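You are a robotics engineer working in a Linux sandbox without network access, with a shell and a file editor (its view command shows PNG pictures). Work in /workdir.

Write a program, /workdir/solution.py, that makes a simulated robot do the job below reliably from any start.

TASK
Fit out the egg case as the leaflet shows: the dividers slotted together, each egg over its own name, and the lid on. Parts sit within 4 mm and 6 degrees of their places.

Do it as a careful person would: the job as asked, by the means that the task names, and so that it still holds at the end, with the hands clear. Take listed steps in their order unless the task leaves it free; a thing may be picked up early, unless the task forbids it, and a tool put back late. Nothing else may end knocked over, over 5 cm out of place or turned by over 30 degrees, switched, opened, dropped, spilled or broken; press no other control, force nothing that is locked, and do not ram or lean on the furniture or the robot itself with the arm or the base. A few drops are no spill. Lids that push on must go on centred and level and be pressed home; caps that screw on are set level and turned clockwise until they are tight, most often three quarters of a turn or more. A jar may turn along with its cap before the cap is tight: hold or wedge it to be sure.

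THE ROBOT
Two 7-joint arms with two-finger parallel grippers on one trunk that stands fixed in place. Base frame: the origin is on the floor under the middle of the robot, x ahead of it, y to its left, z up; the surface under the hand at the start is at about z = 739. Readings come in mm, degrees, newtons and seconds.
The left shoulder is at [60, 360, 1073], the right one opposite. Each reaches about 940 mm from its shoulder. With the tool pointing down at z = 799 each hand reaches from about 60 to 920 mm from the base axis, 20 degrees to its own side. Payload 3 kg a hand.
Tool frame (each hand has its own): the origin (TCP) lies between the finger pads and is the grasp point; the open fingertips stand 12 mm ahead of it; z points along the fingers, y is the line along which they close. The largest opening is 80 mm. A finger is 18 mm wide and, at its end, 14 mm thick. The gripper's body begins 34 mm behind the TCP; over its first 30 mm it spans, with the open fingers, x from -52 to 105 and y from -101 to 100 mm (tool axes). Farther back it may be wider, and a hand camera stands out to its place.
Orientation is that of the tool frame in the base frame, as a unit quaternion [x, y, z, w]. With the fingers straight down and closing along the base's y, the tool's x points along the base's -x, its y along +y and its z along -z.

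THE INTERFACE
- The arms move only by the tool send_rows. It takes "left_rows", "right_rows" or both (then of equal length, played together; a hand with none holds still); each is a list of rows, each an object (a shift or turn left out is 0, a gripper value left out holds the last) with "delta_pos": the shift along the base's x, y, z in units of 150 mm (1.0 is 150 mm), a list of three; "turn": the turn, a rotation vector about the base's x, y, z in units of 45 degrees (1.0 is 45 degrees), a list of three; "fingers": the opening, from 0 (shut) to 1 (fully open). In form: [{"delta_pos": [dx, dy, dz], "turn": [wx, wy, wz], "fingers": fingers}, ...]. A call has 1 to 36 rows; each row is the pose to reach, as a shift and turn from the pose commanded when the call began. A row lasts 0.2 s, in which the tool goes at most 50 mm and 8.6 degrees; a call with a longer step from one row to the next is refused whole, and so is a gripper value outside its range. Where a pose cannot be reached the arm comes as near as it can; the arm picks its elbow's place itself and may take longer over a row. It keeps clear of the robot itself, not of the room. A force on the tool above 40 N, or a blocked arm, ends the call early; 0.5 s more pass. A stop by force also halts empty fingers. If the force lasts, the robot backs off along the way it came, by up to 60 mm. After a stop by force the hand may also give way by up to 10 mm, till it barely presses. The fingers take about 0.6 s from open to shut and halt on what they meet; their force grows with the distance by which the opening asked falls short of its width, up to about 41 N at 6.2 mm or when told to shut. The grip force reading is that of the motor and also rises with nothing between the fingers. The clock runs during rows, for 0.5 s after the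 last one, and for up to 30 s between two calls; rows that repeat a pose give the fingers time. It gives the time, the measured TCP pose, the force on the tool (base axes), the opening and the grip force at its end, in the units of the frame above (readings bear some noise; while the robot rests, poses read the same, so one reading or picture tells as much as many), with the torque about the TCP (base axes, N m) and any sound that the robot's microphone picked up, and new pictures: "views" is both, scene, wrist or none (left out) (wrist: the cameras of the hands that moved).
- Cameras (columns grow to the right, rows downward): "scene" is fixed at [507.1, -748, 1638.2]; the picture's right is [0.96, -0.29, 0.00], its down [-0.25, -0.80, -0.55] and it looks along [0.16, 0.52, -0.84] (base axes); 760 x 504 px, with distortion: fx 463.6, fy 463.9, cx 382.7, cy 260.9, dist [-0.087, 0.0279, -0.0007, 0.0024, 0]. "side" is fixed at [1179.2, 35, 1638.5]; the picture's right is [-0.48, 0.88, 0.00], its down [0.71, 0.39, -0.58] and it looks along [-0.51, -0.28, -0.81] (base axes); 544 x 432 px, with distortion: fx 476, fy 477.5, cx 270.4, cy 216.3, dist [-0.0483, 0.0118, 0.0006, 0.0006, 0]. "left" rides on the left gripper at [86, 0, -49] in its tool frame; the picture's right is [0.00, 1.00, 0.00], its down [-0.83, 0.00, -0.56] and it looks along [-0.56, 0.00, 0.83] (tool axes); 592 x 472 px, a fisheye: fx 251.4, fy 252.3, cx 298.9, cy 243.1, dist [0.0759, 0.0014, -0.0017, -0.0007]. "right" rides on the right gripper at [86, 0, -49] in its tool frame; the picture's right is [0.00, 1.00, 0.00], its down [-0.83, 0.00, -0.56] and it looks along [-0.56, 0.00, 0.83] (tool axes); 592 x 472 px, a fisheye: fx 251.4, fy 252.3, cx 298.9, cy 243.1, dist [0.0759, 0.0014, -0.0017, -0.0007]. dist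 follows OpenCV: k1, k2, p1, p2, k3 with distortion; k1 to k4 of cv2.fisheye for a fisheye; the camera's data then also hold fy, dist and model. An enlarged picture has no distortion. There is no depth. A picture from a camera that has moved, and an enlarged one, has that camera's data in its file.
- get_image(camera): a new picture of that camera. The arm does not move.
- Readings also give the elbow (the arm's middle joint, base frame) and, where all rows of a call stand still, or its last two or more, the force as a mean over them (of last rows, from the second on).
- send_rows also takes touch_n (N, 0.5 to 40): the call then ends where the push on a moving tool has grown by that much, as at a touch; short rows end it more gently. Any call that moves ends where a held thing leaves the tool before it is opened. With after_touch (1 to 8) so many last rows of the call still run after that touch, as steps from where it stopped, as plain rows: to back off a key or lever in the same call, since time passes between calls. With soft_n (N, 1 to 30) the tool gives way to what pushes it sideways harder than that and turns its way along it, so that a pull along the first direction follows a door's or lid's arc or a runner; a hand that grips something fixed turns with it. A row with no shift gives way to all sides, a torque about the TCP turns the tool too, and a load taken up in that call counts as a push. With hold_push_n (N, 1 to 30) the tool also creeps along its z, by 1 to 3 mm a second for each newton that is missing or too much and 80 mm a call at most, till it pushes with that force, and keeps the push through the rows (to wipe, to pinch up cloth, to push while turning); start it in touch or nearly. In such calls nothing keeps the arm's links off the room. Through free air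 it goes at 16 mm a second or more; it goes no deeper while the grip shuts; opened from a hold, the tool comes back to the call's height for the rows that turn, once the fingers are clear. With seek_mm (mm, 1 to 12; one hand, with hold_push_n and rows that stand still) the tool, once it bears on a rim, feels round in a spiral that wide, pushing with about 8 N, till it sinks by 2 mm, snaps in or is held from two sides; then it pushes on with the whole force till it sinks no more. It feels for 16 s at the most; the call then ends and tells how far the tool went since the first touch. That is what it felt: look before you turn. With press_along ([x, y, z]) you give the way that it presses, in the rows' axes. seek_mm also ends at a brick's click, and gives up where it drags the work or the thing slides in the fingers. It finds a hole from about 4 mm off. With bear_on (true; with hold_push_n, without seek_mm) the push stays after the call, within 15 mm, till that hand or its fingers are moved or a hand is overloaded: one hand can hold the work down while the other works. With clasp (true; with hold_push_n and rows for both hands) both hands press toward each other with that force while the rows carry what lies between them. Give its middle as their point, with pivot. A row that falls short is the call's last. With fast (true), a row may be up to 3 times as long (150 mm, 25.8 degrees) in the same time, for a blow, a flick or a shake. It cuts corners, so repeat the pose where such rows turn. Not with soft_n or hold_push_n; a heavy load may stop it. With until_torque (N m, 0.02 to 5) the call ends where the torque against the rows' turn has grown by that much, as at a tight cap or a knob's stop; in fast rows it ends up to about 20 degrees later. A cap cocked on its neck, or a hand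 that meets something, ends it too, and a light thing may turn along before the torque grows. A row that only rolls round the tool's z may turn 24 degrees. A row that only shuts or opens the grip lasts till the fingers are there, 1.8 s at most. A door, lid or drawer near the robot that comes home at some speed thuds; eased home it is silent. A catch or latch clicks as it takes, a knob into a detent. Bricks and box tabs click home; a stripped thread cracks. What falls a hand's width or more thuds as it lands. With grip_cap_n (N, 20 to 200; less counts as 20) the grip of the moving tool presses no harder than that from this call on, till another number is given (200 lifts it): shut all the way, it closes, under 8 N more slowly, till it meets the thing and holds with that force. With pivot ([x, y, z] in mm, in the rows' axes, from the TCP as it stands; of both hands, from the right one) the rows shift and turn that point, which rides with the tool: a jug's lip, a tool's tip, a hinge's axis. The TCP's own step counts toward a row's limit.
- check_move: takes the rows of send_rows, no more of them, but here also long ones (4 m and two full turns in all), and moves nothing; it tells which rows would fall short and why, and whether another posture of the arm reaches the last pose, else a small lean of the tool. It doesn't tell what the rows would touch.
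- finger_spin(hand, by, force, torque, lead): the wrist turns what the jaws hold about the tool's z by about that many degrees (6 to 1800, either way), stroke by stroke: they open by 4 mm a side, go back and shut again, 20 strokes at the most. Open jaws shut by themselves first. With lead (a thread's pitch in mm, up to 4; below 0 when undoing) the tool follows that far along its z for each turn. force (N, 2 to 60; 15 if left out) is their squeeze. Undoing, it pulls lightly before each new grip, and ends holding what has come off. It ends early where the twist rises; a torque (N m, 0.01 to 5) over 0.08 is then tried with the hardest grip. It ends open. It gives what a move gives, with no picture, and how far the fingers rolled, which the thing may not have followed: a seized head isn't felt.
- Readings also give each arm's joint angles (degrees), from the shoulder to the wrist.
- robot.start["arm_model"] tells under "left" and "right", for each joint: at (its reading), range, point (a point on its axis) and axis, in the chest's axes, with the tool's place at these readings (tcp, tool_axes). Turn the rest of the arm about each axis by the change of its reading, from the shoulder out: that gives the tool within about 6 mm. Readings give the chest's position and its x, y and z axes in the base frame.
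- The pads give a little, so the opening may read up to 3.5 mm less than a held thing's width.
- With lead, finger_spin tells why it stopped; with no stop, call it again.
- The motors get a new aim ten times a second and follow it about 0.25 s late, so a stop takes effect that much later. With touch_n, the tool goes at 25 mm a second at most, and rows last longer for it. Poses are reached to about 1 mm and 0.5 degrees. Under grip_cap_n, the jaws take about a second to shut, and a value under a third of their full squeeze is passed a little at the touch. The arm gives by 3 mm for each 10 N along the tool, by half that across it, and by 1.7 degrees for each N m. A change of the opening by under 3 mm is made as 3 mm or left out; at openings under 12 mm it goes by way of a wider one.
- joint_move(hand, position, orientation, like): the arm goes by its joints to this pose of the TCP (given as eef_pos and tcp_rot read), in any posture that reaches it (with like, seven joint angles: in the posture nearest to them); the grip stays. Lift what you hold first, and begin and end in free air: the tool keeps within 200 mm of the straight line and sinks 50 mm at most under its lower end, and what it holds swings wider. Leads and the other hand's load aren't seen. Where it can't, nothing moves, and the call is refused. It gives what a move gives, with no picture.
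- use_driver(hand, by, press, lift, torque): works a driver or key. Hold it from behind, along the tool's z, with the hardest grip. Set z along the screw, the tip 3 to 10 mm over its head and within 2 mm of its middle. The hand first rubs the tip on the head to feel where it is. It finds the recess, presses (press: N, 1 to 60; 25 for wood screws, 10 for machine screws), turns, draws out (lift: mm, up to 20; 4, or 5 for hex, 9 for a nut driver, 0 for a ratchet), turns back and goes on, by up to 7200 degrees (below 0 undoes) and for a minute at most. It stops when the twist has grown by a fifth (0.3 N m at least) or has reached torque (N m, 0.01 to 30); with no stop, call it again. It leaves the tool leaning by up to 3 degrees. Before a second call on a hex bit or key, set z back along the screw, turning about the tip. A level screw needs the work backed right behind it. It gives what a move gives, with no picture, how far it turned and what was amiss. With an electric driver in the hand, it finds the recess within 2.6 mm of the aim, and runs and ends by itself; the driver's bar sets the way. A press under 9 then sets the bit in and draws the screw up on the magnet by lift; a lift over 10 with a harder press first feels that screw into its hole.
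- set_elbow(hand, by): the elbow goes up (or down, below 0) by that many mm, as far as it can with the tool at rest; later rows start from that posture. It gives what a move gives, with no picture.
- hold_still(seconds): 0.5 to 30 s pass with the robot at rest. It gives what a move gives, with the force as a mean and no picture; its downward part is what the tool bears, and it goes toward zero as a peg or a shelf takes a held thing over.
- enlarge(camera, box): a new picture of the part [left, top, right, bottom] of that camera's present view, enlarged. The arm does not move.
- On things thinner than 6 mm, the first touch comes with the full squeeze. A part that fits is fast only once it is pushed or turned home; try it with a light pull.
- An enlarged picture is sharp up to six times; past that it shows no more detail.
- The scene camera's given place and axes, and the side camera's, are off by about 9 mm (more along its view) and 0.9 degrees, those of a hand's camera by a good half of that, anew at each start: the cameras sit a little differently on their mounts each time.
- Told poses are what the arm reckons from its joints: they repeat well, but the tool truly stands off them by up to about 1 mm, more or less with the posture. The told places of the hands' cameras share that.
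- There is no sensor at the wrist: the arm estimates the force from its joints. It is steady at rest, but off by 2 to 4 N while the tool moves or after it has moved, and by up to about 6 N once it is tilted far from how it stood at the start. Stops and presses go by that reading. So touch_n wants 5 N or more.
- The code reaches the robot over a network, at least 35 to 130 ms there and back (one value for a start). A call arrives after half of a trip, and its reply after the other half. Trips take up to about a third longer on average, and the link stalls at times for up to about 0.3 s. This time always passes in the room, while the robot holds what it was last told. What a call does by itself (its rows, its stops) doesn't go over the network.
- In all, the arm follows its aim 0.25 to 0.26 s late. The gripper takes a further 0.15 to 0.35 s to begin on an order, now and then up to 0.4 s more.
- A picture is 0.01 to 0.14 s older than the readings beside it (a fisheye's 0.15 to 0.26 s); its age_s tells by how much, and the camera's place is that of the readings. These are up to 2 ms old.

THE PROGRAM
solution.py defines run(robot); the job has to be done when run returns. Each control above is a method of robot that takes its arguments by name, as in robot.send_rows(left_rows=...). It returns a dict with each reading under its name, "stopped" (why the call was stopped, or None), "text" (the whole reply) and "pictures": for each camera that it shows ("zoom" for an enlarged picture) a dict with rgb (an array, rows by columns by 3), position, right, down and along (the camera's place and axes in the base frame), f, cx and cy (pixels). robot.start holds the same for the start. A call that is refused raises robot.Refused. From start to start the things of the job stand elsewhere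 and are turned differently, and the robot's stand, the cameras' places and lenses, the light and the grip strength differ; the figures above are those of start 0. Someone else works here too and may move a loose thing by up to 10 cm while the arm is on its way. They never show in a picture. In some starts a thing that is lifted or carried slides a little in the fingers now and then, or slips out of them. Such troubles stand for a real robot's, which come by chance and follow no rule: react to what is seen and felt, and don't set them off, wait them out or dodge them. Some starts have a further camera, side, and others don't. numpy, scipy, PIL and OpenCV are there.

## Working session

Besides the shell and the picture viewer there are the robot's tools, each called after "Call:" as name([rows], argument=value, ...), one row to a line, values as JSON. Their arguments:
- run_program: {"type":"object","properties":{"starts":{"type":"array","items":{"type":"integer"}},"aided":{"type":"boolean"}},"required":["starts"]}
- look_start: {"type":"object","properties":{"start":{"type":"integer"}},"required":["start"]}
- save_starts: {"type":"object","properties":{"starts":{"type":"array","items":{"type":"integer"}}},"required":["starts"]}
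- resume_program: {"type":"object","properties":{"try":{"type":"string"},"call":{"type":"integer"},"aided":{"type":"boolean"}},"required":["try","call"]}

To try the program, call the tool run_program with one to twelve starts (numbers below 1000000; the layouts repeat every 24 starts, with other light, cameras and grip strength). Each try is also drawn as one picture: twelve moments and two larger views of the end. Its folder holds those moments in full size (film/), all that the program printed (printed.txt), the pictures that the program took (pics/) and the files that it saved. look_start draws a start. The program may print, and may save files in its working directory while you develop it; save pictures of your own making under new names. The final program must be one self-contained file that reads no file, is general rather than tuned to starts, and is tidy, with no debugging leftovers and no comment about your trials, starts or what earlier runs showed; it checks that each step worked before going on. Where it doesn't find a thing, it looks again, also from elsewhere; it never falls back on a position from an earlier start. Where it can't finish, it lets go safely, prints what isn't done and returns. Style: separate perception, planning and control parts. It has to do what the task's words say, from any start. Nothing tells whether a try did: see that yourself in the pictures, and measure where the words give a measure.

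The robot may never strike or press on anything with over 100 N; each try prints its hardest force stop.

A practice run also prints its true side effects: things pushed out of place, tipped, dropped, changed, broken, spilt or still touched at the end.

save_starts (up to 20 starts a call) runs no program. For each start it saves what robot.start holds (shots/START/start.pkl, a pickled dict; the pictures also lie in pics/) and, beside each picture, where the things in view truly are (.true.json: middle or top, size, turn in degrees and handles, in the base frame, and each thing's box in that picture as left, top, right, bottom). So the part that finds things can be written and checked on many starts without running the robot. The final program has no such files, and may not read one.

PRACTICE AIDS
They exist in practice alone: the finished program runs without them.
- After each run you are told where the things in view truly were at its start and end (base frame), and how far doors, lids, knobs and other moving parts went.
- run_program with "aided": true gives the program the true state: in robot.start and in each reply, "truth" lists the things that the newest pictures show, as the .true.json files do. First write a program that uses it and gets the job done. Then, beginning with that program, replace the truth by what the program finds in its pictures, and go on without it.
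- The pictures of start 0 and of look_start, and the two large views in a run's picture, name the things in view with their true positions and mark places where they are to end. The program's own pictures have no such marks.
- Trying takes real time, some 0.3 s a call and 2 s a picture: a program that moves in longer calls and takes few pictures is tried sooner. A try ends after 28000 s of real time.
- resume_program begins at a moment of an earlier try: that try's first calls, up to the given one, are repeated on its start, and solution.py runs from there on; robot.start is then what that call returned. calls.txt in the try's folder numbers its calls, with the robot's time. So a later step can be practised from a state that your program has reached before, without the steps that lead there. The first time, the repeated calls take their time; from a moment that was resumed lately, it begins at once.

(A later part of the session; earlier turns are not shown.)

```bash
cd /workdir && cat src/60_arm.py src/65_pilot.py src/70_scout.py
```

```text
# =============================================================================
# Control: one arm with its fingers and its camera
# =============================================================================

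ROW_TIME, ROW_SHIFT, ROW_TURN, CALL_ROWS = 0.2, 46.0, 7.5, 36
FULL_OPENING, EMPTY_OPENING, PAD_GIVE = 80.0, 0.8, 1.3


class Setback(Exception):
    """A step did not work out. The job may look again and have another go."""


def swaying(poses, reach, turn, rows_a_circle=5):
    """The poses with level circles and turns to and fro laid over them, growing at first."""
    for row, pose in enumerate(poses):
        phase, size = 2 * np.pi * row / rows_a_circle, min(1.0, row / (2 * rows_a_circle))
        yield stepped(pose, size * reach * np.r_[np.cos(phase), np.sin(phase), 0],
                      turn * np.sin(0.55 * phase) * Z)


class Arm:
    def __init__(self, robot, side):
        self.robot, self.side = robot, side
        self.reach = Reach(robot.start, side)
        self.mount = frame((86, 0, -49))
        self.mount[:3, :3] = CAMERA_AXES
        self.load, self.hold = None, None  # the thing in the fingers and its pose there
        self.load_width = None             # the opening at which they took it
        self.note(robot.start)
        self.aim = self.pose.copy()        # the pose last commanded

    def note(self, reply):
        self.pose = frame(reply[self.side + "_eef_pos"])
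        self.pose[:3, :3] = Rotation.from_quat(reply[self.side + "_tcp_rot"]).as_matrix()
        self.opening = reply[self.side + "_width"]
        self.joints = reply[self.side + "_joint angles"]
        self.stopped = reply["stopped"]

    @property
    def grasp(self):
        return Grasp(inverse(self.hold), self.opening + PAD_GIVE, 0.0)

    def order(self, control, **arguments):
        """Use one of the robot's controls, and notice if the load was lost meanwhile."""
        try:
            self.note(control(**arguments))
        except self.robot.Refused as refusal:
            raise Setback(f"the {self.side} arm refused a move: {refusal}") from refusal
        if self.load and (self.opening < EMPTY_OPENING or "left the tool" in str(self.stopped)):
            thing, self.load = self.load, None
            thing.pose, thing.lost = self.pose @ self.hold, True
            self.aim = self.pose.copy()
            raise Setback(f"the {thing.name} slipped out of the fingers")

    def send(self, rows, **options):
        self.order(self.robot.send_rows, **{self.side + "_rows": rows}, **options)

    def raise_elbow(self):
        """Go back to the plain posture, elbow on top, if the arm has strayed from it."""
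        if abs(self.joints[2]) > 35:
            bearing = float(self.reach.bearing(self.pose))
            self.order(self.robot.joint_move, hand=self.side, position=self.aim[:3, 3].tolist(),
                       orientation=Rotation.from_matrix(self.aim[:3, :3]).as_quat().tolist(),
                       like=[bearing, 10, 0, 110, 0, 60, bearing - float(self.reach.yaw(self.aim))])
            self.aim = self.pose.copy()

    def play(self, poses, opening=None, **options):
        """Go through the poses, one a row, in as few calls as may be, or until stopped."""
        poses = list(poses)
        while poses:
            rows, turn = [], np.zeros(3)
            while poses and len(rows) < CALL_ROWS and length(turn) < 130:
                last = poses.pop(0)
                shift, turn = step_between(self.aim, last)
                rows.append({"delta_pos": (shift / 150).tolist(), "turn": (turn / 45).tolist()})
                if opening is not None:
                    rows[-1]["fingers"] = opening / FULL_OPENING
            self.send(rows, **options)
            self.aim = self.pose.copy() if self.stopped else last
            if self.stopped:
                return
            dbg('   off', *step_between(last, self.pose))

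    def way(self, start, end, row_shift=ROW_SHIFT, row_turn=ROW_TURN, eased=True):
        """Poses for the rows of a straight move that keeps the wrist within its range."""
        first, last = (np.r_[pose[:3, 3], self.reach.yaw(pose), lean_of(pose)]
                       for pose in (start, end))
        change = last - first
        rows = max(length(change[:3]) / row_shift,
                   (length(change[3:]) + 0.4 * length(change[4:])) / row_turn)
        speeds = np.ones(max(1, int(np.ceil(rows))))
        if eased:
            speeds = np.convolve(speeds, (1, 1, 1))
        stations = first + np.cumsum(speeds)[:, None] / speeds.sum() * change
        return [tool_pose(station[:3], station[3], station[4:]) for station in stations]

    def move(self, *stations, opening=None, **pace):
        """Move through free air by way of the stations and come to rest at the last."""
        poses = []
        for start, end in zip((self.aim, *stations), stations):
            poses += self.way(start, end, **pace)
        self.play(poses + poses[-1:], opening)
        if not self.stopped and not self.is_at(stations[-1], 2.5):
            self.aim = self.pose.copy()
            self.play(self.way(self.aim, stations[-1], **pace))
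        if self.stopped or not self.is_at(stations[-1], 6.0):
            raise Setback(f"the {self.side} hand did not get through")
        # Readings scatter about the true command; part of the gap is taken as drift.
        self.aim = stepped(self.aim, *(0.4 * gap for gap in step_between(self.aim, self.pose)))

    def is_at(self, pose, tolerance):
        shift, turn = step_between(self.pose, pose)
        return max(length(shift), 1.5 * length(turn)) < tolerance

    def feel(self, end, force=6.0, speed=15.0, sway=0.0):
        """Move slowly toward a pose. Tells whether something was touched on the way."""
        poses = self.way(self.aim, end, speed * ROW_TIME, eased=False)
        self.play([*swaying(poses, sway, 0.25 * sway), end], touch_n=force)
        return bool(self.stopped)

    def creep(self, end):
        """Feel the way to a pose, trying again after a touch. Returns the way that is left."""
        left = np.inf
        while self.feel(end, speed=25 if left == np.inf else 10):
            before, left = left, length((end - self.pose)[:3, 3])
            if left < 1.0 or left > before - 0.8:
                return left
        return length((end - self.pose)[:3, 3])

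    def press(self, force):
        """Press down on what the hand touches and ease off again."""
        start = self.aim
        if not self.feel(shifted(start, -0.9 * force * Z), force, speed=8):
            self.play([start] * 2)

    def wiggle(self, reach, turn):
        """Bear down lightly while circling and turning a little to and fro."""
        low = shifted(self.aim, -1.8 * Z)
        self.play([*swaying([low] * (CALL_ROWS - 1), reach, turn, rows_a_circle=8), low])

    def set_fingers(self, opening, **options):
        self.send([{"fingers": min(opening / FULL_OPENING, 1.0)}], **options)

    def look(self, points=None):
        """A view from the hand's camera, enlarged round the points if there are any."""
        if points is None:
            picture = self.robot.get_image(camera=self.side)["pictures"][self.side]
            self.lens = Lens(picture)
        else:
            box = self.lens.box_round(apply(inverse(self.pose @ self.mount), points))
            picture = self.robot.enlarge(camera=self.side, box=box)["pictures"]["zoom"]
        # The camera's axes are told more finely than the tool's.
        self.pose[:3, :3] = told_camera_pose(picture)[:3, :3] @ CAMERA_AXES.T
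        tool = self.pose.copy()
        return View(picture, tool @ self.mount, tool,
                    [(hand_shape(round(self.opening)).in_view, tool)])

# =============================================================================
# Control: getting about over the table
# =============================================================================

SIDES = {"left": 1, "right": -1}


def side_of(pose):
    return "left" if pose[1, 3] > 0 else "right"


class Pilot:
    """Moves one hand at a time, clear of the things and of the other arm."""

    def __init__(self, arms, bench):
        self.arms, self.bench = arms, bench

    def travel(self, arm, target, opening=None):
        """Rise as far as the things on the way demand, cross over and come down."""
        points = hand_shape(round(max(opening or 0, arm.opening))).wireframe
        if arm.load:
            points = np.vstack([points, apply(arm.hold, arm.load.shape.wireframe)])
        obstacles = self.bench.others(arm.load)
        way = arm.way(arm.aim, target, 12.0, eased=False)
        level = max(pose[2, 3] + overlap(apply(pose, points), obstacles, 8.0) for pose in way) + 6
        rise, over = (shifted(pose, max(0.0, level - pose[2, 3]) * Z)
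                      for pose in (arm.aim, target))
        stations = [station for station, last in ((rise, arm.aim), (over, target))
                    if station[2, 3] > last[2, 3]]
        arm.move(*stations, target, opening=opening)

    def park(self, arm):
        """Take a hand aside, but not so near the shoulder that the upper arm tips back."""
        rest = tool_pose(arm.reach.shoulder + (560, 200 * SIDES[arm.side], -100))
        if length(rest[:3, 3] - arm.pose[:3, 3]) > 20:
            self.travel(arm, rest)
            arm.raise_elbow()

    def use(self, side):
        """One arm, after the other has made way."""
        for arm in self.arms.values():
            if arm.side != side:
                self.park(arm)
        return self.arms[side]

    def above(self, arm, point, height, turn=0.0, standoff=-30.0):
        """A pose within easy reach from which the hand's camera sees a point."""
        pose = tool_pose(point + height * Z, arm.reach.bearing(frame(point)) + turn)
        pose = shifted(pose, standoff * pose[:3, 0])
        back = unit((arm.reach.shoulder - pose[:3, 3]) * (1, 1, 0))
        poses = [shifted(pose, way * back) for way in range(0, 600, 5)]
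        return next((each for each in poses if arm.reach.slack(each) > 25), poses[-1])

# =============================================================================
# Control: taking the cameras to where they see, and keeping the bench up to date
# =============================================================================

LOOKOUTS = ((600, -110, 0), (540, 40, -20), (620, -190, 25))  # from the left shoulder: x, y, yaw
GOOD_FIT, SURE_FIT = 0.5, 0.6  # shares of a thing's edges that must be found


class Scout:
    def __init__(self, pilot, bench):
        self.pilot, self.arms, self.bench = pilot, list(pilot.arms.values()), bench
        self.dots = None

    def nearest_arm(self, pose):
        return min(self.arms, key=lambda arm: length(arm.pose[:2, 3] - pose[:2, 3]))

    def overviews(self):
        """Pairs of views from above, each pair from another place."""
        for x, y, yaw in LOOKOUTS:
            for arm in sorted(self.arms, key=lambda arm: SIDES[arm.side] * arm.pose[1, 3]):
                sign = SIDES[arm.side]
                lookout = tool_pose(arm.reach.shoulder + (x, sign * y, -60), sign * yaw)
                self.pilot.travel(arm, lookout, None if arm.load else FULL_OPENING)
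            yield [arm.look() for arm in self.arms]

    def look_round(self, arm, points, height=165):
        """Three close views of some points, from different sides."""
        foot, views = np.r_[points[:, :2].mean(axis=0), points[:, 2].min()], []
        for turn, standoff in ((75, 100), (15, -30), (-45, 100)):
            lookout = self.pilot.above(arm, foot, height, -SIDES[arm.side] * turn, standoff)
            self.pilot.travel(arm, lookout, FULL_OPENING)
            views.append(arm.look(points))
        return views

    def survey(self):
        """Find the table's height, how the cameras sit and where everything stands."""
        bench = self.bench
        for views in self.overviews():
            fits = [fit_pose(CASE, pose, [view], (9, 9, 8, 0, 0, 2)) for view in views
                    for pose in likely_poses(CASE, [PlanView([view], bench.table)], 2)]
            case, quality = max(fits, key=lambda fit: fit[1])
            if quality > GOOD_FIT and self.calibrate(case):
                break
        else:
            raise Setback("the case was not found")
        for views in self.overviews():
            plans = [PlanView([view], bench.table) for view in views]
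            for thing in (bench.case, bench.lid):
                self.search(thing, plans)
            if bench.rack.pose is None:
                self.search_rack(bench.dividers, plans)
            self.search_eggs(plans)
            self.search_leaflet(views)
            if all(thing.pose is not None for thing in bench.things):
                break
        bench.outline = np.vstack([apply(pose, shape.corners) for shape, pose in bench.others()])

    def calibrate(self, case):
        tables, all_views = [], []
        for side in SIDES:
            arm = self.pilot.use(side)
            views = self.look_round(arm, apply(case, 1.1 * CASE.corners))
            self.pilot.park(arm)
            arm.set_fingers(64.0)
            pads = arm.look(apply(arm.pose, block((-14, 14), (-54, 54), (-14, 20))))
            mount, case, quality = fit_mount(arm.mount, pads, arm.opening, views[::-1], case)
            dbg('mount', side, p6(mount @ inverse(arm.mount)), p6(case), quality)
            if quality < 0.6:
                return False
            arm.mount = mount
            all_views += views
            tables.append(case[2, 3])
        self.bench.table, self.bench.case.pose = np.mean(tables), case
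        self.dots = dot_tints(all_views, case)
        return True

    def inspect(self, thing, guess, arm=None, doubt=4.0):
        """Look closely for an upright thing near a guess; note its pose if it is there."""
        shape, others = thing.shape, self.bench.others(thing)
        view = (arm or self.nearest_arm(guess)).look(apply(guess, shape.corners))
        turn = np.degrees(doubt / shape.radius)
        pose, quality = fit_pose(shape, guess, [view], (doubt, doubt, 1.2, 0, 0, turn), others,
                                 axes=frame(guess[:3, 3]))
        if thing.is_egg and quality < 0.8:
            turned = fit_egg(shape, pose, view, others)
            if turned[1] > quality + 0.05:
                pose, quality = turned
        dbg('inspect', thing.name, p6(inverse(guess) @ pose), round(quality, 2))
        if quality > GOOD_FIT:
            self.bench.update(thing, pose)
        return quality > GOOD_FIT

    def measure(self, arm, thing):
        """Whether a thing still stands where it did; if so, note exactly where."""
        foot = self.bench.table + (RACK_TOP if thing.home is self.bench.rack else 0)
        guess = thing.pose if thing.askew else levelled(thing.pose, foot)
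        return self.inspect(thing, guess, arm, doubt=2.5)

    def search(self, thing, plans, arm=None):
        """Find a thing, at its last place or elsewhere in the plans."""
        if thing.pose is not None and self.measure(arm, thing):
            return True
        if thing.is_egg:
            return self.search_egg(thing, plans, arm)
        if self.bench.rack in (thing, thing.home):
            return self.search_rack(self.bench.contents(self.bench.rack), plans, arm)
        return any(self.inspect(thing, pose, arm) for pose in likely_poses(thing.shape, plans, 3))

    def search_rack(self, dividers, plans, arm=None):
        """Find the rack with these dividers in it; the first of them tells its way round."""
        rack = self.bench.rack
        slots = [(0, RACK_SLOTS[self.bench.dividers.index(each)], RACK_TOP) for each in dividers]
        contents = [(divider.shape, slot) for divider, slot in zip(dividers, slots)]
        witness, offset = (dividers[0], frame(slots[0])) if dividers else (rack, np.eye(4))
        for pose, yaw in itertools.product(likely_poses(RACK, plans, 3, contents), (0, 180)):
            if self.inspect(witness, pose @ frame(turn=yaw * Z) @ offset, arm):
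                rack.pose = witness.pose @ inverse(offset)
                for divider, slot in zip(dividers, slots):
                    divider.pose, divider.home = rack.pose @ frame(slot), rack
                return True
        return False

    def egg_sightings(self, plans, count, known, arm=None):
        """Close views of what look like eggs, away from the known things: (view, pose, tint)."""
        shape = EGGS["nightjar"]  # of middling size
        for place in likely_poses(shape, plans, count):
            if overlap(place[None, :3, 3], known, 5.0) < 0:
                view = (arm or self.nearest_arm(place)).look(apply(place, 1.3 * shape.corners))
                pose, quality = fit_egg(shape, place, view, known)
                dbg('   egg?', p6(pose), round(quality, 2), egg_tint(view, pose))
                if quality > 0.35:
                    yield Sighting(view, pose, egg_tint(view, pose))

    def search_eggs(self, plans):
        """Find the eggs and tell which is which by the coloured dots at the names."""
        eggs = self.bench.eggs
        if all(egg.pose is not None for egg in eggs):
            return
        known = self.bench.others(*eggs)
        seen = list(itertools.islice(self.egg_sightings(plans, 16, known), len(eggs)))
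        named = name_eggs([egg.shape for egg in eggs], self.dots, seen, known) if seen else ()
        for index, pose, quality, colour in named:
            dbg('egg', eggs[index].name, p6(pose), round(quality, 2), colour - self.dots[index])
            eggs[index].pose, eggs[index].tint = pose if quality > 0.6 else None, colour

    def search_egg(self, egg, plans, arm):
        known = self.bench.others(egg)
        for view, place, colour in self.egg_sightings(plans, 12, known, arm):
            if min(self.bench.eggs, key=lambda each: length(each.tint - colour)) is egg:
                pose, quality = fit_egg(egg.shape, place, view, known)
                if quality > GOOD_FIT:
                    egg.pose = pose
                    return True
        return False

    def search_leaflet(self, views):
        bench = self.bench
        known = bench.others(bench.leaflet)
        fits = [fit_pose(LEAFLET, pose, views, (10, 6, 0, 0, 0, 2), known)
                for pose in likely_poses(LEAFLET, [PlanView(views, bench.table)], 20)
                if pose[0, 3] > bench.case.pose[0, 3]
                and overlap(apply(pose, LEAFLET.wireframe), known, 0.0) < 0]
        pose, quality = max(fits, key=lambda fit: fit[1], default=(None, 0))
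        dbg('leaflet', pose is not None and p6(pose), round(quality, 2))
        if quality > GOOD_FIT:
            bench.leaflet.pose = pose

    def find_again(self, arm, thing):
        """Look for a thing from above its last place, then from further off."""
        self.pilot.travel(arm, self.pilot.above(arm, thing.pose[:3, 3], 190),
                          None if arm.load else FULL_OPENING)
        if self.search(thing, [PlanView([arm.look()], self.bench.table)], arm):
            return
        for views in self.overviews():
            if self.search(thing, [PlanView([view], self.bench.table) for view in views]):
                return
        raise Setback(f"the {thing.name} was not found again")

    def hunt(self, thing):
        """Find a thing that has fallen: where it was last, else wherever a wide view suggests."""
        bench, shape = self.bench, thing.shape
        last, known = levelled(thing.pose, bench.table), bench.others(thing)
        hints = (pose for views in self.overviews()
                 for pose in FallSite(shape, last, views, known).guesses(90)[:2])
        for pose in itertools.chain([last], hints):
            arm = self.pilot.use(side_of(pose))
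            for doubt in (35, 6):
                place = shifted(last, (apply(pose, shape.middle) - last[:3, 3]) * (1, 1, 0))
                region = apply(place, drum(shape.radius + 2.5 * doubt, 0, 40))
                if doubt < 10:
                    region = apply(pose, shape.middle + 1.3 * (shape.corners - shape.middle))
                views = self.look_round(arm, region, 150 + 2 * doubt)
                pose, quality = FallSite(shape, place, views, known).best_fit(doubt)
                dbg('hunt', thing.name, p6(pose), apply(pose, shape.middle), round(quality, 2), true_of(thing, pose))
            if quality > SURE_FIT:
                bench.note_found(thing, pose)
                return
        raise Setback(f"the {thing.name} was not found after its fall")

    def review(self):
        """Make sure of everything that is not in the case yet."""
        bench = self.bench
        loose = [bench.case, *(part for part in bench.parts if part.home is not bench.case)]
        for thing in loose:
            if thing.lost:
                self.hunt(thing)
        next(self.overviews())
        missing = [thing for thing in loose
                   if thing.home is not bench.case and not thing.askew and not self.measure(None, thing)]
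        for thing in missing:
            self.find_again(self.pilot.use(side_of(thing.pose)), thing)

    def watch_load(self, arm):
        """Whether the load is seen in the fingers; if so, note how it lies there."""
        load = arm.load
        view = arm.look(apply(arm.pose @ arm.hold, load.shape.corners))
        firm = np.array((0.5, 0.3, 0.5, 0, 0.5, 0.8) if load.is_divider else (1, 0.6, 1, 1, 1, 2))

        def fit(slide, doubt):
            return fit_pose(load.shape, view.tool @ slide @ arm.hold, [view], firm + doubt,
                            self.bench.others(load), axes=view.tool)

        pose, quality = fit(np.eye(4), 0)
        slides = [frame(way * Z, turn * Y) for way in (0, 5) for turn in (0, -10, 10)]
        doubt = (3, 0, 3, 0, 5, 0)
        if load.is_divider and load.askew:  # it may have rolled as the fingers shut
            middle = arm.hold @ frame(load.shape.middle)
            slides = [middle @ frame(turn=roll * X) @ inverse(middle)
                      for roll in rolls_to_fill(arm.hold, arm.opening + PAD_GIVE)]
            doubt = (1.5, 0.5, 3, 6, 3, 1)
        slid = max((fit(slide, doubt) for slide in slides), key=lambda each: each[1])
        dbg('hold', load.name, *(f'{p6(inverse(view.tool) @ p @ inverse(arm.hold))} {q:.2f}' for p, q in ((pose, quality), slid)))
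        if slid[1] > quality + 0.05:
            pose, quality = slid
        if quality > SURE_FIT:
            arm.hold = inverse(view.tool) @ pose
        load.pose = arm.pose @ arm.hold
        return quality > SURE_FIT

    def refit(self, arm, thing, doubt, screens=()):
        """Whether a thing is seen about where it is thought to be; note its exact pose."""
        view = arm.look(apply(thing.pose, thing.shape.corners))
        pose, quality = fit_pose(thing.shape, thing.pose, [view], doubt,
                                 [*self.bench.others(thing), *screens])
        dbg('refit', thing.name, p6(inverse(thing.pose) @ pose), round(quality, 2))
        thing.pose = pose
        return quality > SURE_FIT

    def check(self, arm, part):
        """Whether a part that was let go in the case sits at its place."""
        bench = self.bench
        if part is not bench.lid and not self.measure(arm, bench.case):
            self.find_again(arm, bench.case)
        turn = np.degrees(2 / part.shape.radius)
        doubt = (3, 3, 4, 3, 2, 2) if part is bench.lid else (2, 2, 1.5, turn / 2, turn / 2, turn)
        return self.refit(arm, part, doubt) and bench.is_seated(part)
```

```bash
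cd /workdir && cat src/75_handling.py src/90_job.py; cat dev/debug.py dev/f1.py dev/ev.sh dev/ed.py
```

```text
# =============================================================================
# Control: taking, carrying and fitting things
# =============================================================================

OVER_RIM = 60.0  # how far above its seat a part is lined up


class Handler:
    def __init__(self, pilot, scout, bench):
        self.pilot, self.scout, self.bench = pilot, scout, bench

    def take(self, move):
        """Grip a thing, after a last look at it from just above."""
        arm, thing, grasp = self.pilot.use(move.side), move.thing, move.grasp
        planned = thing.pose @ grasp.tool
        self.pilot.travel(arm, shifted(planned, 40 * way_in(planned)), grasp.width + APPROACH_GAP)
        seen, tool = self.scout.measure(arm, thing), thing.pose @ grasp.tool
        if not seen or length(step_between(planned, tool)[1]) > 15:
            raise Setback(f"the {thing.name} was not as it had been")
        arm.move(shifted(tool, 26 * way_in(tool)))
        if arm.creep(tool) > 2.5:
            raise Setback(f"the hand met something on its way to the {thing.name}")
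        if thing.is_divider and grasp.width > DIVIDER_THICKNESS:
            arm.creep(shifted(tool, -3.5 * Z))  # down to what it lies on, for its edges are thin
            arm.move(shifted(arm.aim, 0.5 * Z))
        dbg('grasp err', *step_between(tool, arm.pose))
        self.grip(arm, thing, grasp)
        return arm

    def grip(self, arm, thing, grasp):
        arm.set_fingers(0.0)
        as_planned = -4 < arm.opening - grasp.width < 2 or thing.is_divider and thing.askew
        if arm.opening < EMPTY_OPENING or not as_planned:
            thing.lost = thing.askew
            raise Setback(f"the fingers did not get hold of the {thing.name}")
        arm.load, arm.load_width, arm.hold = thing, arm.opening, inverse(arm.pose) @ thing.pose
        arm.hold[1, 3] -= (arm.hold @ grasp.tool)[1, 3]  # the pads centre it

    def pick_up(self, move):
        arm = self.take(move)
        move.thing.home = None
        arm.move(shifted(arm.aim, 15 * Z), row_shift=12)
        return arm

    def let_go(self, arm, gap=APPROACH_GAP - 2):
        """Open the fingers a little and draw them off upward."""
        if arm.load:
            self.bench.update(arm.load, arm.pose @ arm.hold)
        arm.load = None
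        arm.set_fingers(arm.opening + PAD_GIVE + gap)
        arm.move(shifted(arm.aim, 45 * way_in(arm.pose)), row_shift=12)

    def hand_over(self, giver, move):
        """Hold the load out to the other hand, which takes it."""
        thing, grasp, taker = move.thing, move.grasp, self.pilot.arms[move.side]
        self.pilot.travel(giver, move.goal @ inverse(giver.hold))
        thing.pose = giver.pose @ giver.hold
        screens = [(hand_shape(round(giver.opening)), giver.pose)]

        def short_of_grasp(way):
            return thing.pose @ grasp.tool @ frame(-way * Z)

        taker.move(short_of_grasp(130), opening=grasp.width + HANDOVER_GAP)
        try:
            taker.move(short_of_grasp(35), row_shift=20)
            if not self.scout.refit(taker, thing, (3, 3, 3, 5, 2, 2), screens):
                raise Setback(f"the {thing.name} was not seen in the other hand")
            taker.move(short_of_grasp(24))
            if taker.creep(short_of_grasp(0)) > 2.5:
                raise Setback(f"the hand met something on its way to the {thing.name}")
            self.grip(taker, thing, grasp)
            giver.load = None
            giver.set_fingers(giver.opening + HANDOVER_GAP)
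        finally:
            empty = giver if taker.load else taker
            empty.move(empty.aim @ frame(-110 * Z), row_shift=20)
        thing.askew = False
        self.pilot.park(giver)
        self.scout.watch_load(taker)

    def slide_case(self, move):
        arm = self.take(move)
        arm.move(levelled(move.goal, self.bench.case.pose[2, 3]) @ inverse(arm.hold), row_shift=8)
        self.let_go(arm)
        if not self.scout.measure(arm, self.bench.case):
            raise Setback("the case is not where it was let go")

    def set_down(self, arm, spot):
        """Stand the load on the table, feeling for it in case the load has slid."""
        thing, tool = arm.load, spot @ inverse(arm.hold)
        self.pilot.travel(arm, shifted(tool, 20 * Z))
        arm.creep(shifted(tool, -2 * Z))
        self.let_go(arm)
        thing.askew = False
        if tilt_of(spot) > 15 or not self.scout.measure(arm, thing):
            thing.lost = True
            raise Setback(f"the {thing.name} does not stand where it was set down")

    def aim(self, arm, seat, height):
        return shifted(self.bench.case.pose @ seat @ inverse(arm.hold), height * Z)

    def height(self, arm, seat):
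        return arm.pose[2, 3] - self.aim(arm, seat, 0)[2, 3]

    def line_up(self, arm, seat, height):
        """Bring the load straight over its seat, by eye."""
        load, case = arm.load, self.bench.case
        for _ in range(4):
            target = self.aim(arm, seat, height)
            if arm.is_at(target, 25.0):
                arm.move(target)
            else:
                self.pilot.travel(arm, target)
            if not self.scout.watch_load(arm) or arm.opening < arm.load_width - 0.8:
                raise Setback(f"the {load.name} has shifted in the fingers")
            if load is not self.bench.lid and not self.scout.measure(arm, case):
                self.scout.find_again(arm, case)
            elif arm.is_at(self.aim(arm, seat, height), 4.0):
                dbg('miss', *step_between(self.aim(arm, seat, height), arm.pose))
                return
        raise Setback(f"the {load.name} could not be lined up")

    def fit(self, move):
        part, case = move.thing, self.bench.case
        seat = levelled(move.goal, part.seats[0][2, 3])
        if part.is_egg:
            arm = self.lay_egg(move, seat)
        elif part.is_divider:
            arm = self.slot_in(move, seat)
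        else:
            arm = self.put_lid_on(move, seat)
        part.pose, part.home = case.pose @ seat, case
        if not self.scout.check(arm, part):
            part.home, part.lost = None, True
            raise Setback(f"the {part.name} does not sit at its place")

    def lay_egg(self, move, seat):
        """Take an egg as far down into its cell as the fingers can go, and let it go there."""
        arm = self.pick_up(move)
        for _ in range(2):
            self.line_up(arm, seat, OVER_RIM)
            fall = 1.2 + hand_overlap(self.aim(arm, seat, 0), arm.opening + PAD_GIVE + RELEASE_GAP,
                                      self.bench.others(*self.bench.eggs), 0.8)
            dbg('fall', fall)
            if fall > move.goal[2, 3] - seat[2, 3] + 8:
                break
            arm.move(self.aim(arm, seat, OVER_RIM - 3))
            if arm.creep(self.aim(arm, seat, max(fall, 0))) < 2.5:
                dbg('release err', *step_between(self.aim(arm, seat, fall), arm.pose))
                if arm.stopped:  # fingers that bear on a divider would drag it as they open
                    arm.move(shifted(arm.aim, 1.5 * Z))
                if arm.opening < arm.load_width - 0.8:
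                    break
                self.let_go(arm, RELEASE_GAP)
                return arm
        raise Setback(f"the {move.thing.name} would not go in as it is held")

    def slot_in(self, move, seat):
        arm = self.pick_up(move)
        for _ in range(3):
            self.line_up(arm, seat, OVER_RIM)
            if move.thing.shape is LONG_DIVIDER:
                self.dip_in(arm, seat)
            else:
                arm.move(self.aim(arm, seat, OVER_RIM - 5))
            if self.sink(arm, seat, 4.5):
                arm.press(12)
                self.let_go(arm)
                return arm
            arm.move(self.aim(arm, seat, OVER_RIM), row_shift=8)
        raise Setback(f"the {move.thing.name} would not go in")

    def dip_in(self, arm, seat):
        """Get the long divider past the rim, where it fits too closely to go straight in.

        One end dips in first and keeps to its wall, nudging the case along, while
        the other end comes down.
        """
        case, edge = self.bench.case, frame((-CASE_IN[0], 0, CASE_RIM))

        def station(push, depth, tilt):
            level = shifted(seat, (CASE_RIM - CASE_FLOOR - depth) * Z)
            return case.pose @ edge @ frame(-push * X, -tilt * Y) @ inverse(edge) @ level

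        way = ((-3, -6, 5), (-3, 7, 5), (1.5, 7, 5), (3.5, 7, 0), (2.7, 7, 0))
        arm.move(*(station(*each) @ inverse(arm.hold) for each in way), row_shift=3, row_turn=1)
        self.bench.update(case, case.pose @ frame(-2.7 * X))

    def put_lid_on(self, move, seat):
        """The lid hides the case from the hand that holds it, so that hand looks first."""
        arm, case = self.pilot.use(move.side), self.bench.case
        self.pilot.travel(arm, shifted(case.pose @ seat @ move.grasp.tool, 50 * Z), FULL_OPENING)
        if not self.scout.measure(arm, case):
            raise Setback("the case was not as it had been")
        self.pick_up(move)
        for _ in range(2):
            self.line_up(arm, seat, 24)
            arm.move(self.aim(arm, seat, 20))
            if self.sink(arm, seat, 2.2):
                arm.press(26)
                dbg('pressed', self.height(arm, seat), SPY.last['stopped'])
                self.let_go(arm)
                return arm
            arm.move(self.aim(arm, seat, 24), row_shift=8)
        raise Setback("the lid would not go on")

    def sink(self, arm, seat, tolerance):
        """Lower the load onto its seat, wiggling it wherever it catches."""
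        caught_at, reach = np.inf, 0.0
        # The long divider binds between the walls like a drawer unless it is kept swaying.
        manner = (10, 4, 1.0) if arm.load.shape is LONG_DIVIDER else (6, 12, 0.0)
        while reach < 2.5:
            touched = arm.feel(self.aim(arm, seat, -8), *manner)
            height = self.height(arm, seat)
            dbg('sunk', touched, round(height, 2), *step_between(self.aim(arm, seat, height), arm.pose))
            if height < tolerance:
                return touched
            caught_at, reach = height, 1.3 if height < caught_at - 4 else reach + 0.7
            if reach < 2.5:
                dbg('WIGGLE')
                arm.wiggle(reach, np.degrees(0.6 * reach / arm.load.shape.radius))
        return False

# =============================================================================
# The job
# =============================================================================

STEPS_PER_PART = 10


class Job:
    def __init__(self, robot):
        self.bench = Bench()
        self.arms = {side: Arm(robot, side) for side in SIDES}
        self.planner = Planner(self.bench, {side: arm.reach for side, arm in self.arms.items()})
        self.pilot = Pilot(self.arms, self.bench)
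        self.scout = Scout(self.pilot, self.bench)
        self.handler = Handler(self.pilot, self.scout, self.bench)

    def waiting(self):
        return [part for part in self.bench.parts if part.home is not self.bench.case]

    def advance(self, part):
        """Do the next thing that brings a part nearer to its place."""
        move = self.planner.next_move(self.waiting())
        if not move:
            raise Setback(f"no hand can bring the {part.name} to its place")
        dbg('== move', move.thing.name, move.side, move.fits, p6(move.grasp.tool @ DOWN), p6(move.goal), move.grasp.width, move.grasp.cost)
        if move.fits:
            self.handler.fit(move)
        elif move.thing is self.bench.case:
            self.handler.slide_case(move)
        elif move.thing.askew:
            self.stand_up(move)
        else:
            self.handler.set_down(self.handler.pick_up(move), move.goal)

    def stand_up(self, move):
        """Stand a fallen part on the table, by way of the other hand if it is held sideways."""
        part, arm = move.thing, self.handler.pick_up(move)
        if self.scout.watch_load(arm) and tilt_of(attitude(part.shape, arm.grasp)) > 15:
            handover = self.planner.handover(part, arm.side, arm.grasp)
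            dbg('== handover', handover and (p6(handover.grasp.tool @ DOWN), p6(handover.goal)))
            if handover:
                self.handler.hand_over(arm, handover)
        self.clear_hands()

    def clear_hands(self):
        """Set down what is held and take both hands aside."""
        for arm in sorted(self.arms.values(), key=lambda arm: bool(arm.load)):
            if arm.load and arm.load is not self.bench.case:
                arm.load.pose = arm.pose @ arm.hold
                spot = self.planner.resting_place(arm.load, arm.side, arm.grasp)
                if spot is None:
                    raise Setback(f"there is no room to set the {arm.load.name} down")
                self.handler.set_down(arm, spot)
            elif arm.pose[2, 3] < self.bench.table + 100:
                self.handler.let_go(arm)
            self.pilot.park(arm)

    def complete(self, part):
        """Get a part to its place, taking stock again after each setback."""
        in_order = True
        for _ in range(STEPS_PER_PART):
            try:
                if not in_order:
                    self.clear_hands()
                    self.scout.review()
                    in_order = True
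                self.advance(part)
            except Setback as setback:
                print(f"Setback: {setback}.")
                dbg('SETBACK', setback)
                dbg(abort(self, setback))
                in_order = False
            if part.home is self.bench.case:
                return
        raise Setback(f"the {part.name} could not be fitted")

    def run(self):
        try:
            self.scout.survey()
            for part in self.bench.parts:
                self.complete(part)
        except Setback as setback:
            print(f"Giving up: {setback}.")
        for _ in range(3):
            with contextlib.suppress(Setback):
                self.clear_hands()
                break
        undone = ", ".join(part.name for part in self.waiting())
        print(f"Not at their places: {undone}." if undone else "The egg case is fitted out.")


def run(robot):
    Job(robot).run()

# ---- development wrapper (never part of the final file) ----
import pickle as _pk, time as _time
np.set_printoptions(precision=2, suppress=True, linewidth=200)
_N0 = 0; _LOG = open('log.txt', 'w'); _T0 = _time.time()
def dbg(*a): print(*a, file=_LOG, flush=True)
def p6(T): return np.r_[T[:3, 3], turn_of(T)]
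class _Spy:
    def __init__(s, robot):
        s.r = robot; s.start = robot.start; s.Refused = robot.Refused; s.n = _N0; s.last = robot.start; s.truth = robot.start.get('truth')
        global SPY; SPY = s
    def __getattr__(s, name):
        f = getattr(s.r, name)
        def call(**kw):
            r = f(**kw); s.n += 1
            if r.get('truth'): s.truth = r['truth']
            if name in ('get_image', 'enlarge'):
                p = dict(list(r['pictures'].values())[0]); rgb = p.pop('rgb')
                cv2.imwrite(f'v{s.n:04d}.jpg', rgb[..., ::-1], [cv2.IMWRITE_JPEG_QUALITY, 97, cv2.IMWRITE_JPEG_SAMPLING_FACTOR, cv2.IMWRITE_JPEG_SAMPLING_FACTOR_444])
                with open('views.pkl', 'ab') as o:
                    _pk.dump(dict(n=s.n, pic=p, cam=kw['camera'], box=kw.get('box'), truth=r.get('truth'), state=_state(), last={k: v for k, v in s.last.items() if k not in ('pictures', 'truth', 'text', 'arm_model')}), o)
                dbg(f'#{s.n}', name, kw)
            elif 'clock' in r:
                s.last = r
                for h in ('left', 'right'):
                    if h + '_rows' in kw or kw.get('hand') == h:
                        extra = [l for l in r['text'].split('\n') if 'sound' in l or 'heard' in l or 'short' in l]
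                        dbg(f'#{s.n}', r['clock'], h[0], len(kw.get(h + '_rows', ())), {k: v for k, v in kw.items() if 'rows' not in k} or '', r[h + '_eef_pos'], 'F', r[h + '_ft_force'], 'w', r[h + '_width'], 'q', [int(v) for v in r[h + '_joint angles']], (r['stopped'] or '')[:130], *extra)
            return r
        return call
def _state():
    j = JOB
    return dict(mount={h: a.mount for h, a in j.arms.items()}, hold={h: (a.load.name, a.hold) for h, a in j.arms.items() if a.load}, table=j.bench.table, outline=j.bench.outline, dots=j.scout.dots,
                things={t.name: (t.pose, t.home and t.home.name, t.tint) for t in j.bench.things}, flags={t.name: (t.lost, t.askew) for t in j.bench.things})
_init = Job.__init__
def _spy_init(self, robot):
    global JOB; JOB = self
    _init(self, robot)
Job.__init__ = _spy_init
_advance = Job.advance
def _spy_advance(self, *a):
    with open('steps.pkl', 'ab') as o: _pk.dump((SPY.n, _state()), o)
    dbg('== step at call', SPY.n)
    return _advance(self, *a)
Job.advance = _spy_advance
def _restore(j, st):
    b = j.bench; b.table, b.outline, j.scout.dots = st['table'], st['outline'], st['dots']
    by = {t.name: t for t in b.things}
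    for n, (pose, home, tint) in st['things'].items(): by[n].pose, by[n].home, by[n].tint = pose, by.get(home), tint
    for n, f in st.get('flags', {}).items(): by[n].lost, by[n].askew = f
    for h, a in j.arms.items():
        a.mount = st['mount'][h]
        if h in st['hold']: a.load, a.hold = by[st['hold'][h][0]], st['hold'][h][1]
        a.look()
_run = run
def run(robot):
    try: _run(_Spy(robot))
    except _Abort: print('aborted')
class _Abort(Exception): pass
_SETBACKS = []
def abort(job, setback):
    _SETBACKS.append(str(setback))
    if len(_SETBACKS) >= 4 and not any('slipped' in s for s in _SETBACKS[-4:]): raise _Abort
    return ''
def true_of(thing, pose):
    key = 'short divider' if 'short' in thing.name else 'boxed ' + thing.name if thing.is_egg else thing.name
    c = apply(pose, thing.shape.middle)
    ts = [t for t in SPY.truth or () if key in t['name']]
    if not ts: return ''
    t = min(ts, key=lambda t: length(c - t['centre']))
    return 'TRUE', t['centre'], t['yaw'], t['tilt']

# fault injection: drop chosen parts once on their way to the case; skip the eggs
_DROP = {'long divider': 1, 'middle short divider': 1, 'left short divider': 1, 'right short divider': 1, 'lid': 1}
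_RNG = None
_line_up = Handler.line_up
def _faulty_line_up(self, arm, seat, height):
    global _RNG
    if _RNG is None: _RNG = np.random.default_rng(int(abs(self.bench.case.pose[0, 3]) * 1000))
    if _DROP.get(arm.load.name):
        _DROP[arm.load.name] -= 1
        send = arm.send
        def bad(rows, **o):
            del arm.send
            k = min(len(rows) - 4, int(_RNG.choice([4, 4, 5, 5, 6, 7, 8, 9, 10])))
            rows = [dict(r) for r in rows[:k]]
            for r in rows[-2:]: r['fingers'] = (arm.opening + 9) / 80
            dbg('INJECT', arm.load.name, k)
            send(rows); _time.sleep(0.3); send([{'fingers': 0}])
        arm.send = bad
    return _line_up(self, arm, seat, height)
Handler.line_up = _faulty_line_up
#!/bin/bash
# ev.sh run... : the events of a run
for r in "$@"; do r=$(basename $r); echo "--- $r"; grep -E "^(INJECT|hunt|SETBACK|== (move|handover)|WIGGLE${X})" /workdir/runs/$r/log.txt | sed -E 's/([0-9]\.[0-9][0-9])[0-9]+/\1/g; s/ +/ /g; s/array//g' | uniq -c | cut -c5-${W:-190}; done
def sub(f,a,b):
    f='/workdir/'+f
    s=open(f).read(); assert s.count(a)==1,(f,a,s.count(a)); open(f,'w').write(s.replace(a,b))
def cut(f,a,z,b):
    """replace from a up to (not including) z (None: to the end)"""
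    f='/workdir/'+f
    s=open(f).read(); assert s.count(a)==1,(f,a,s.count(a)); i=s.index(a); j=len(s) if z is None else s.index(z,i+1)
    open(f,'w').write(s[:i]+b+s[j:])
```

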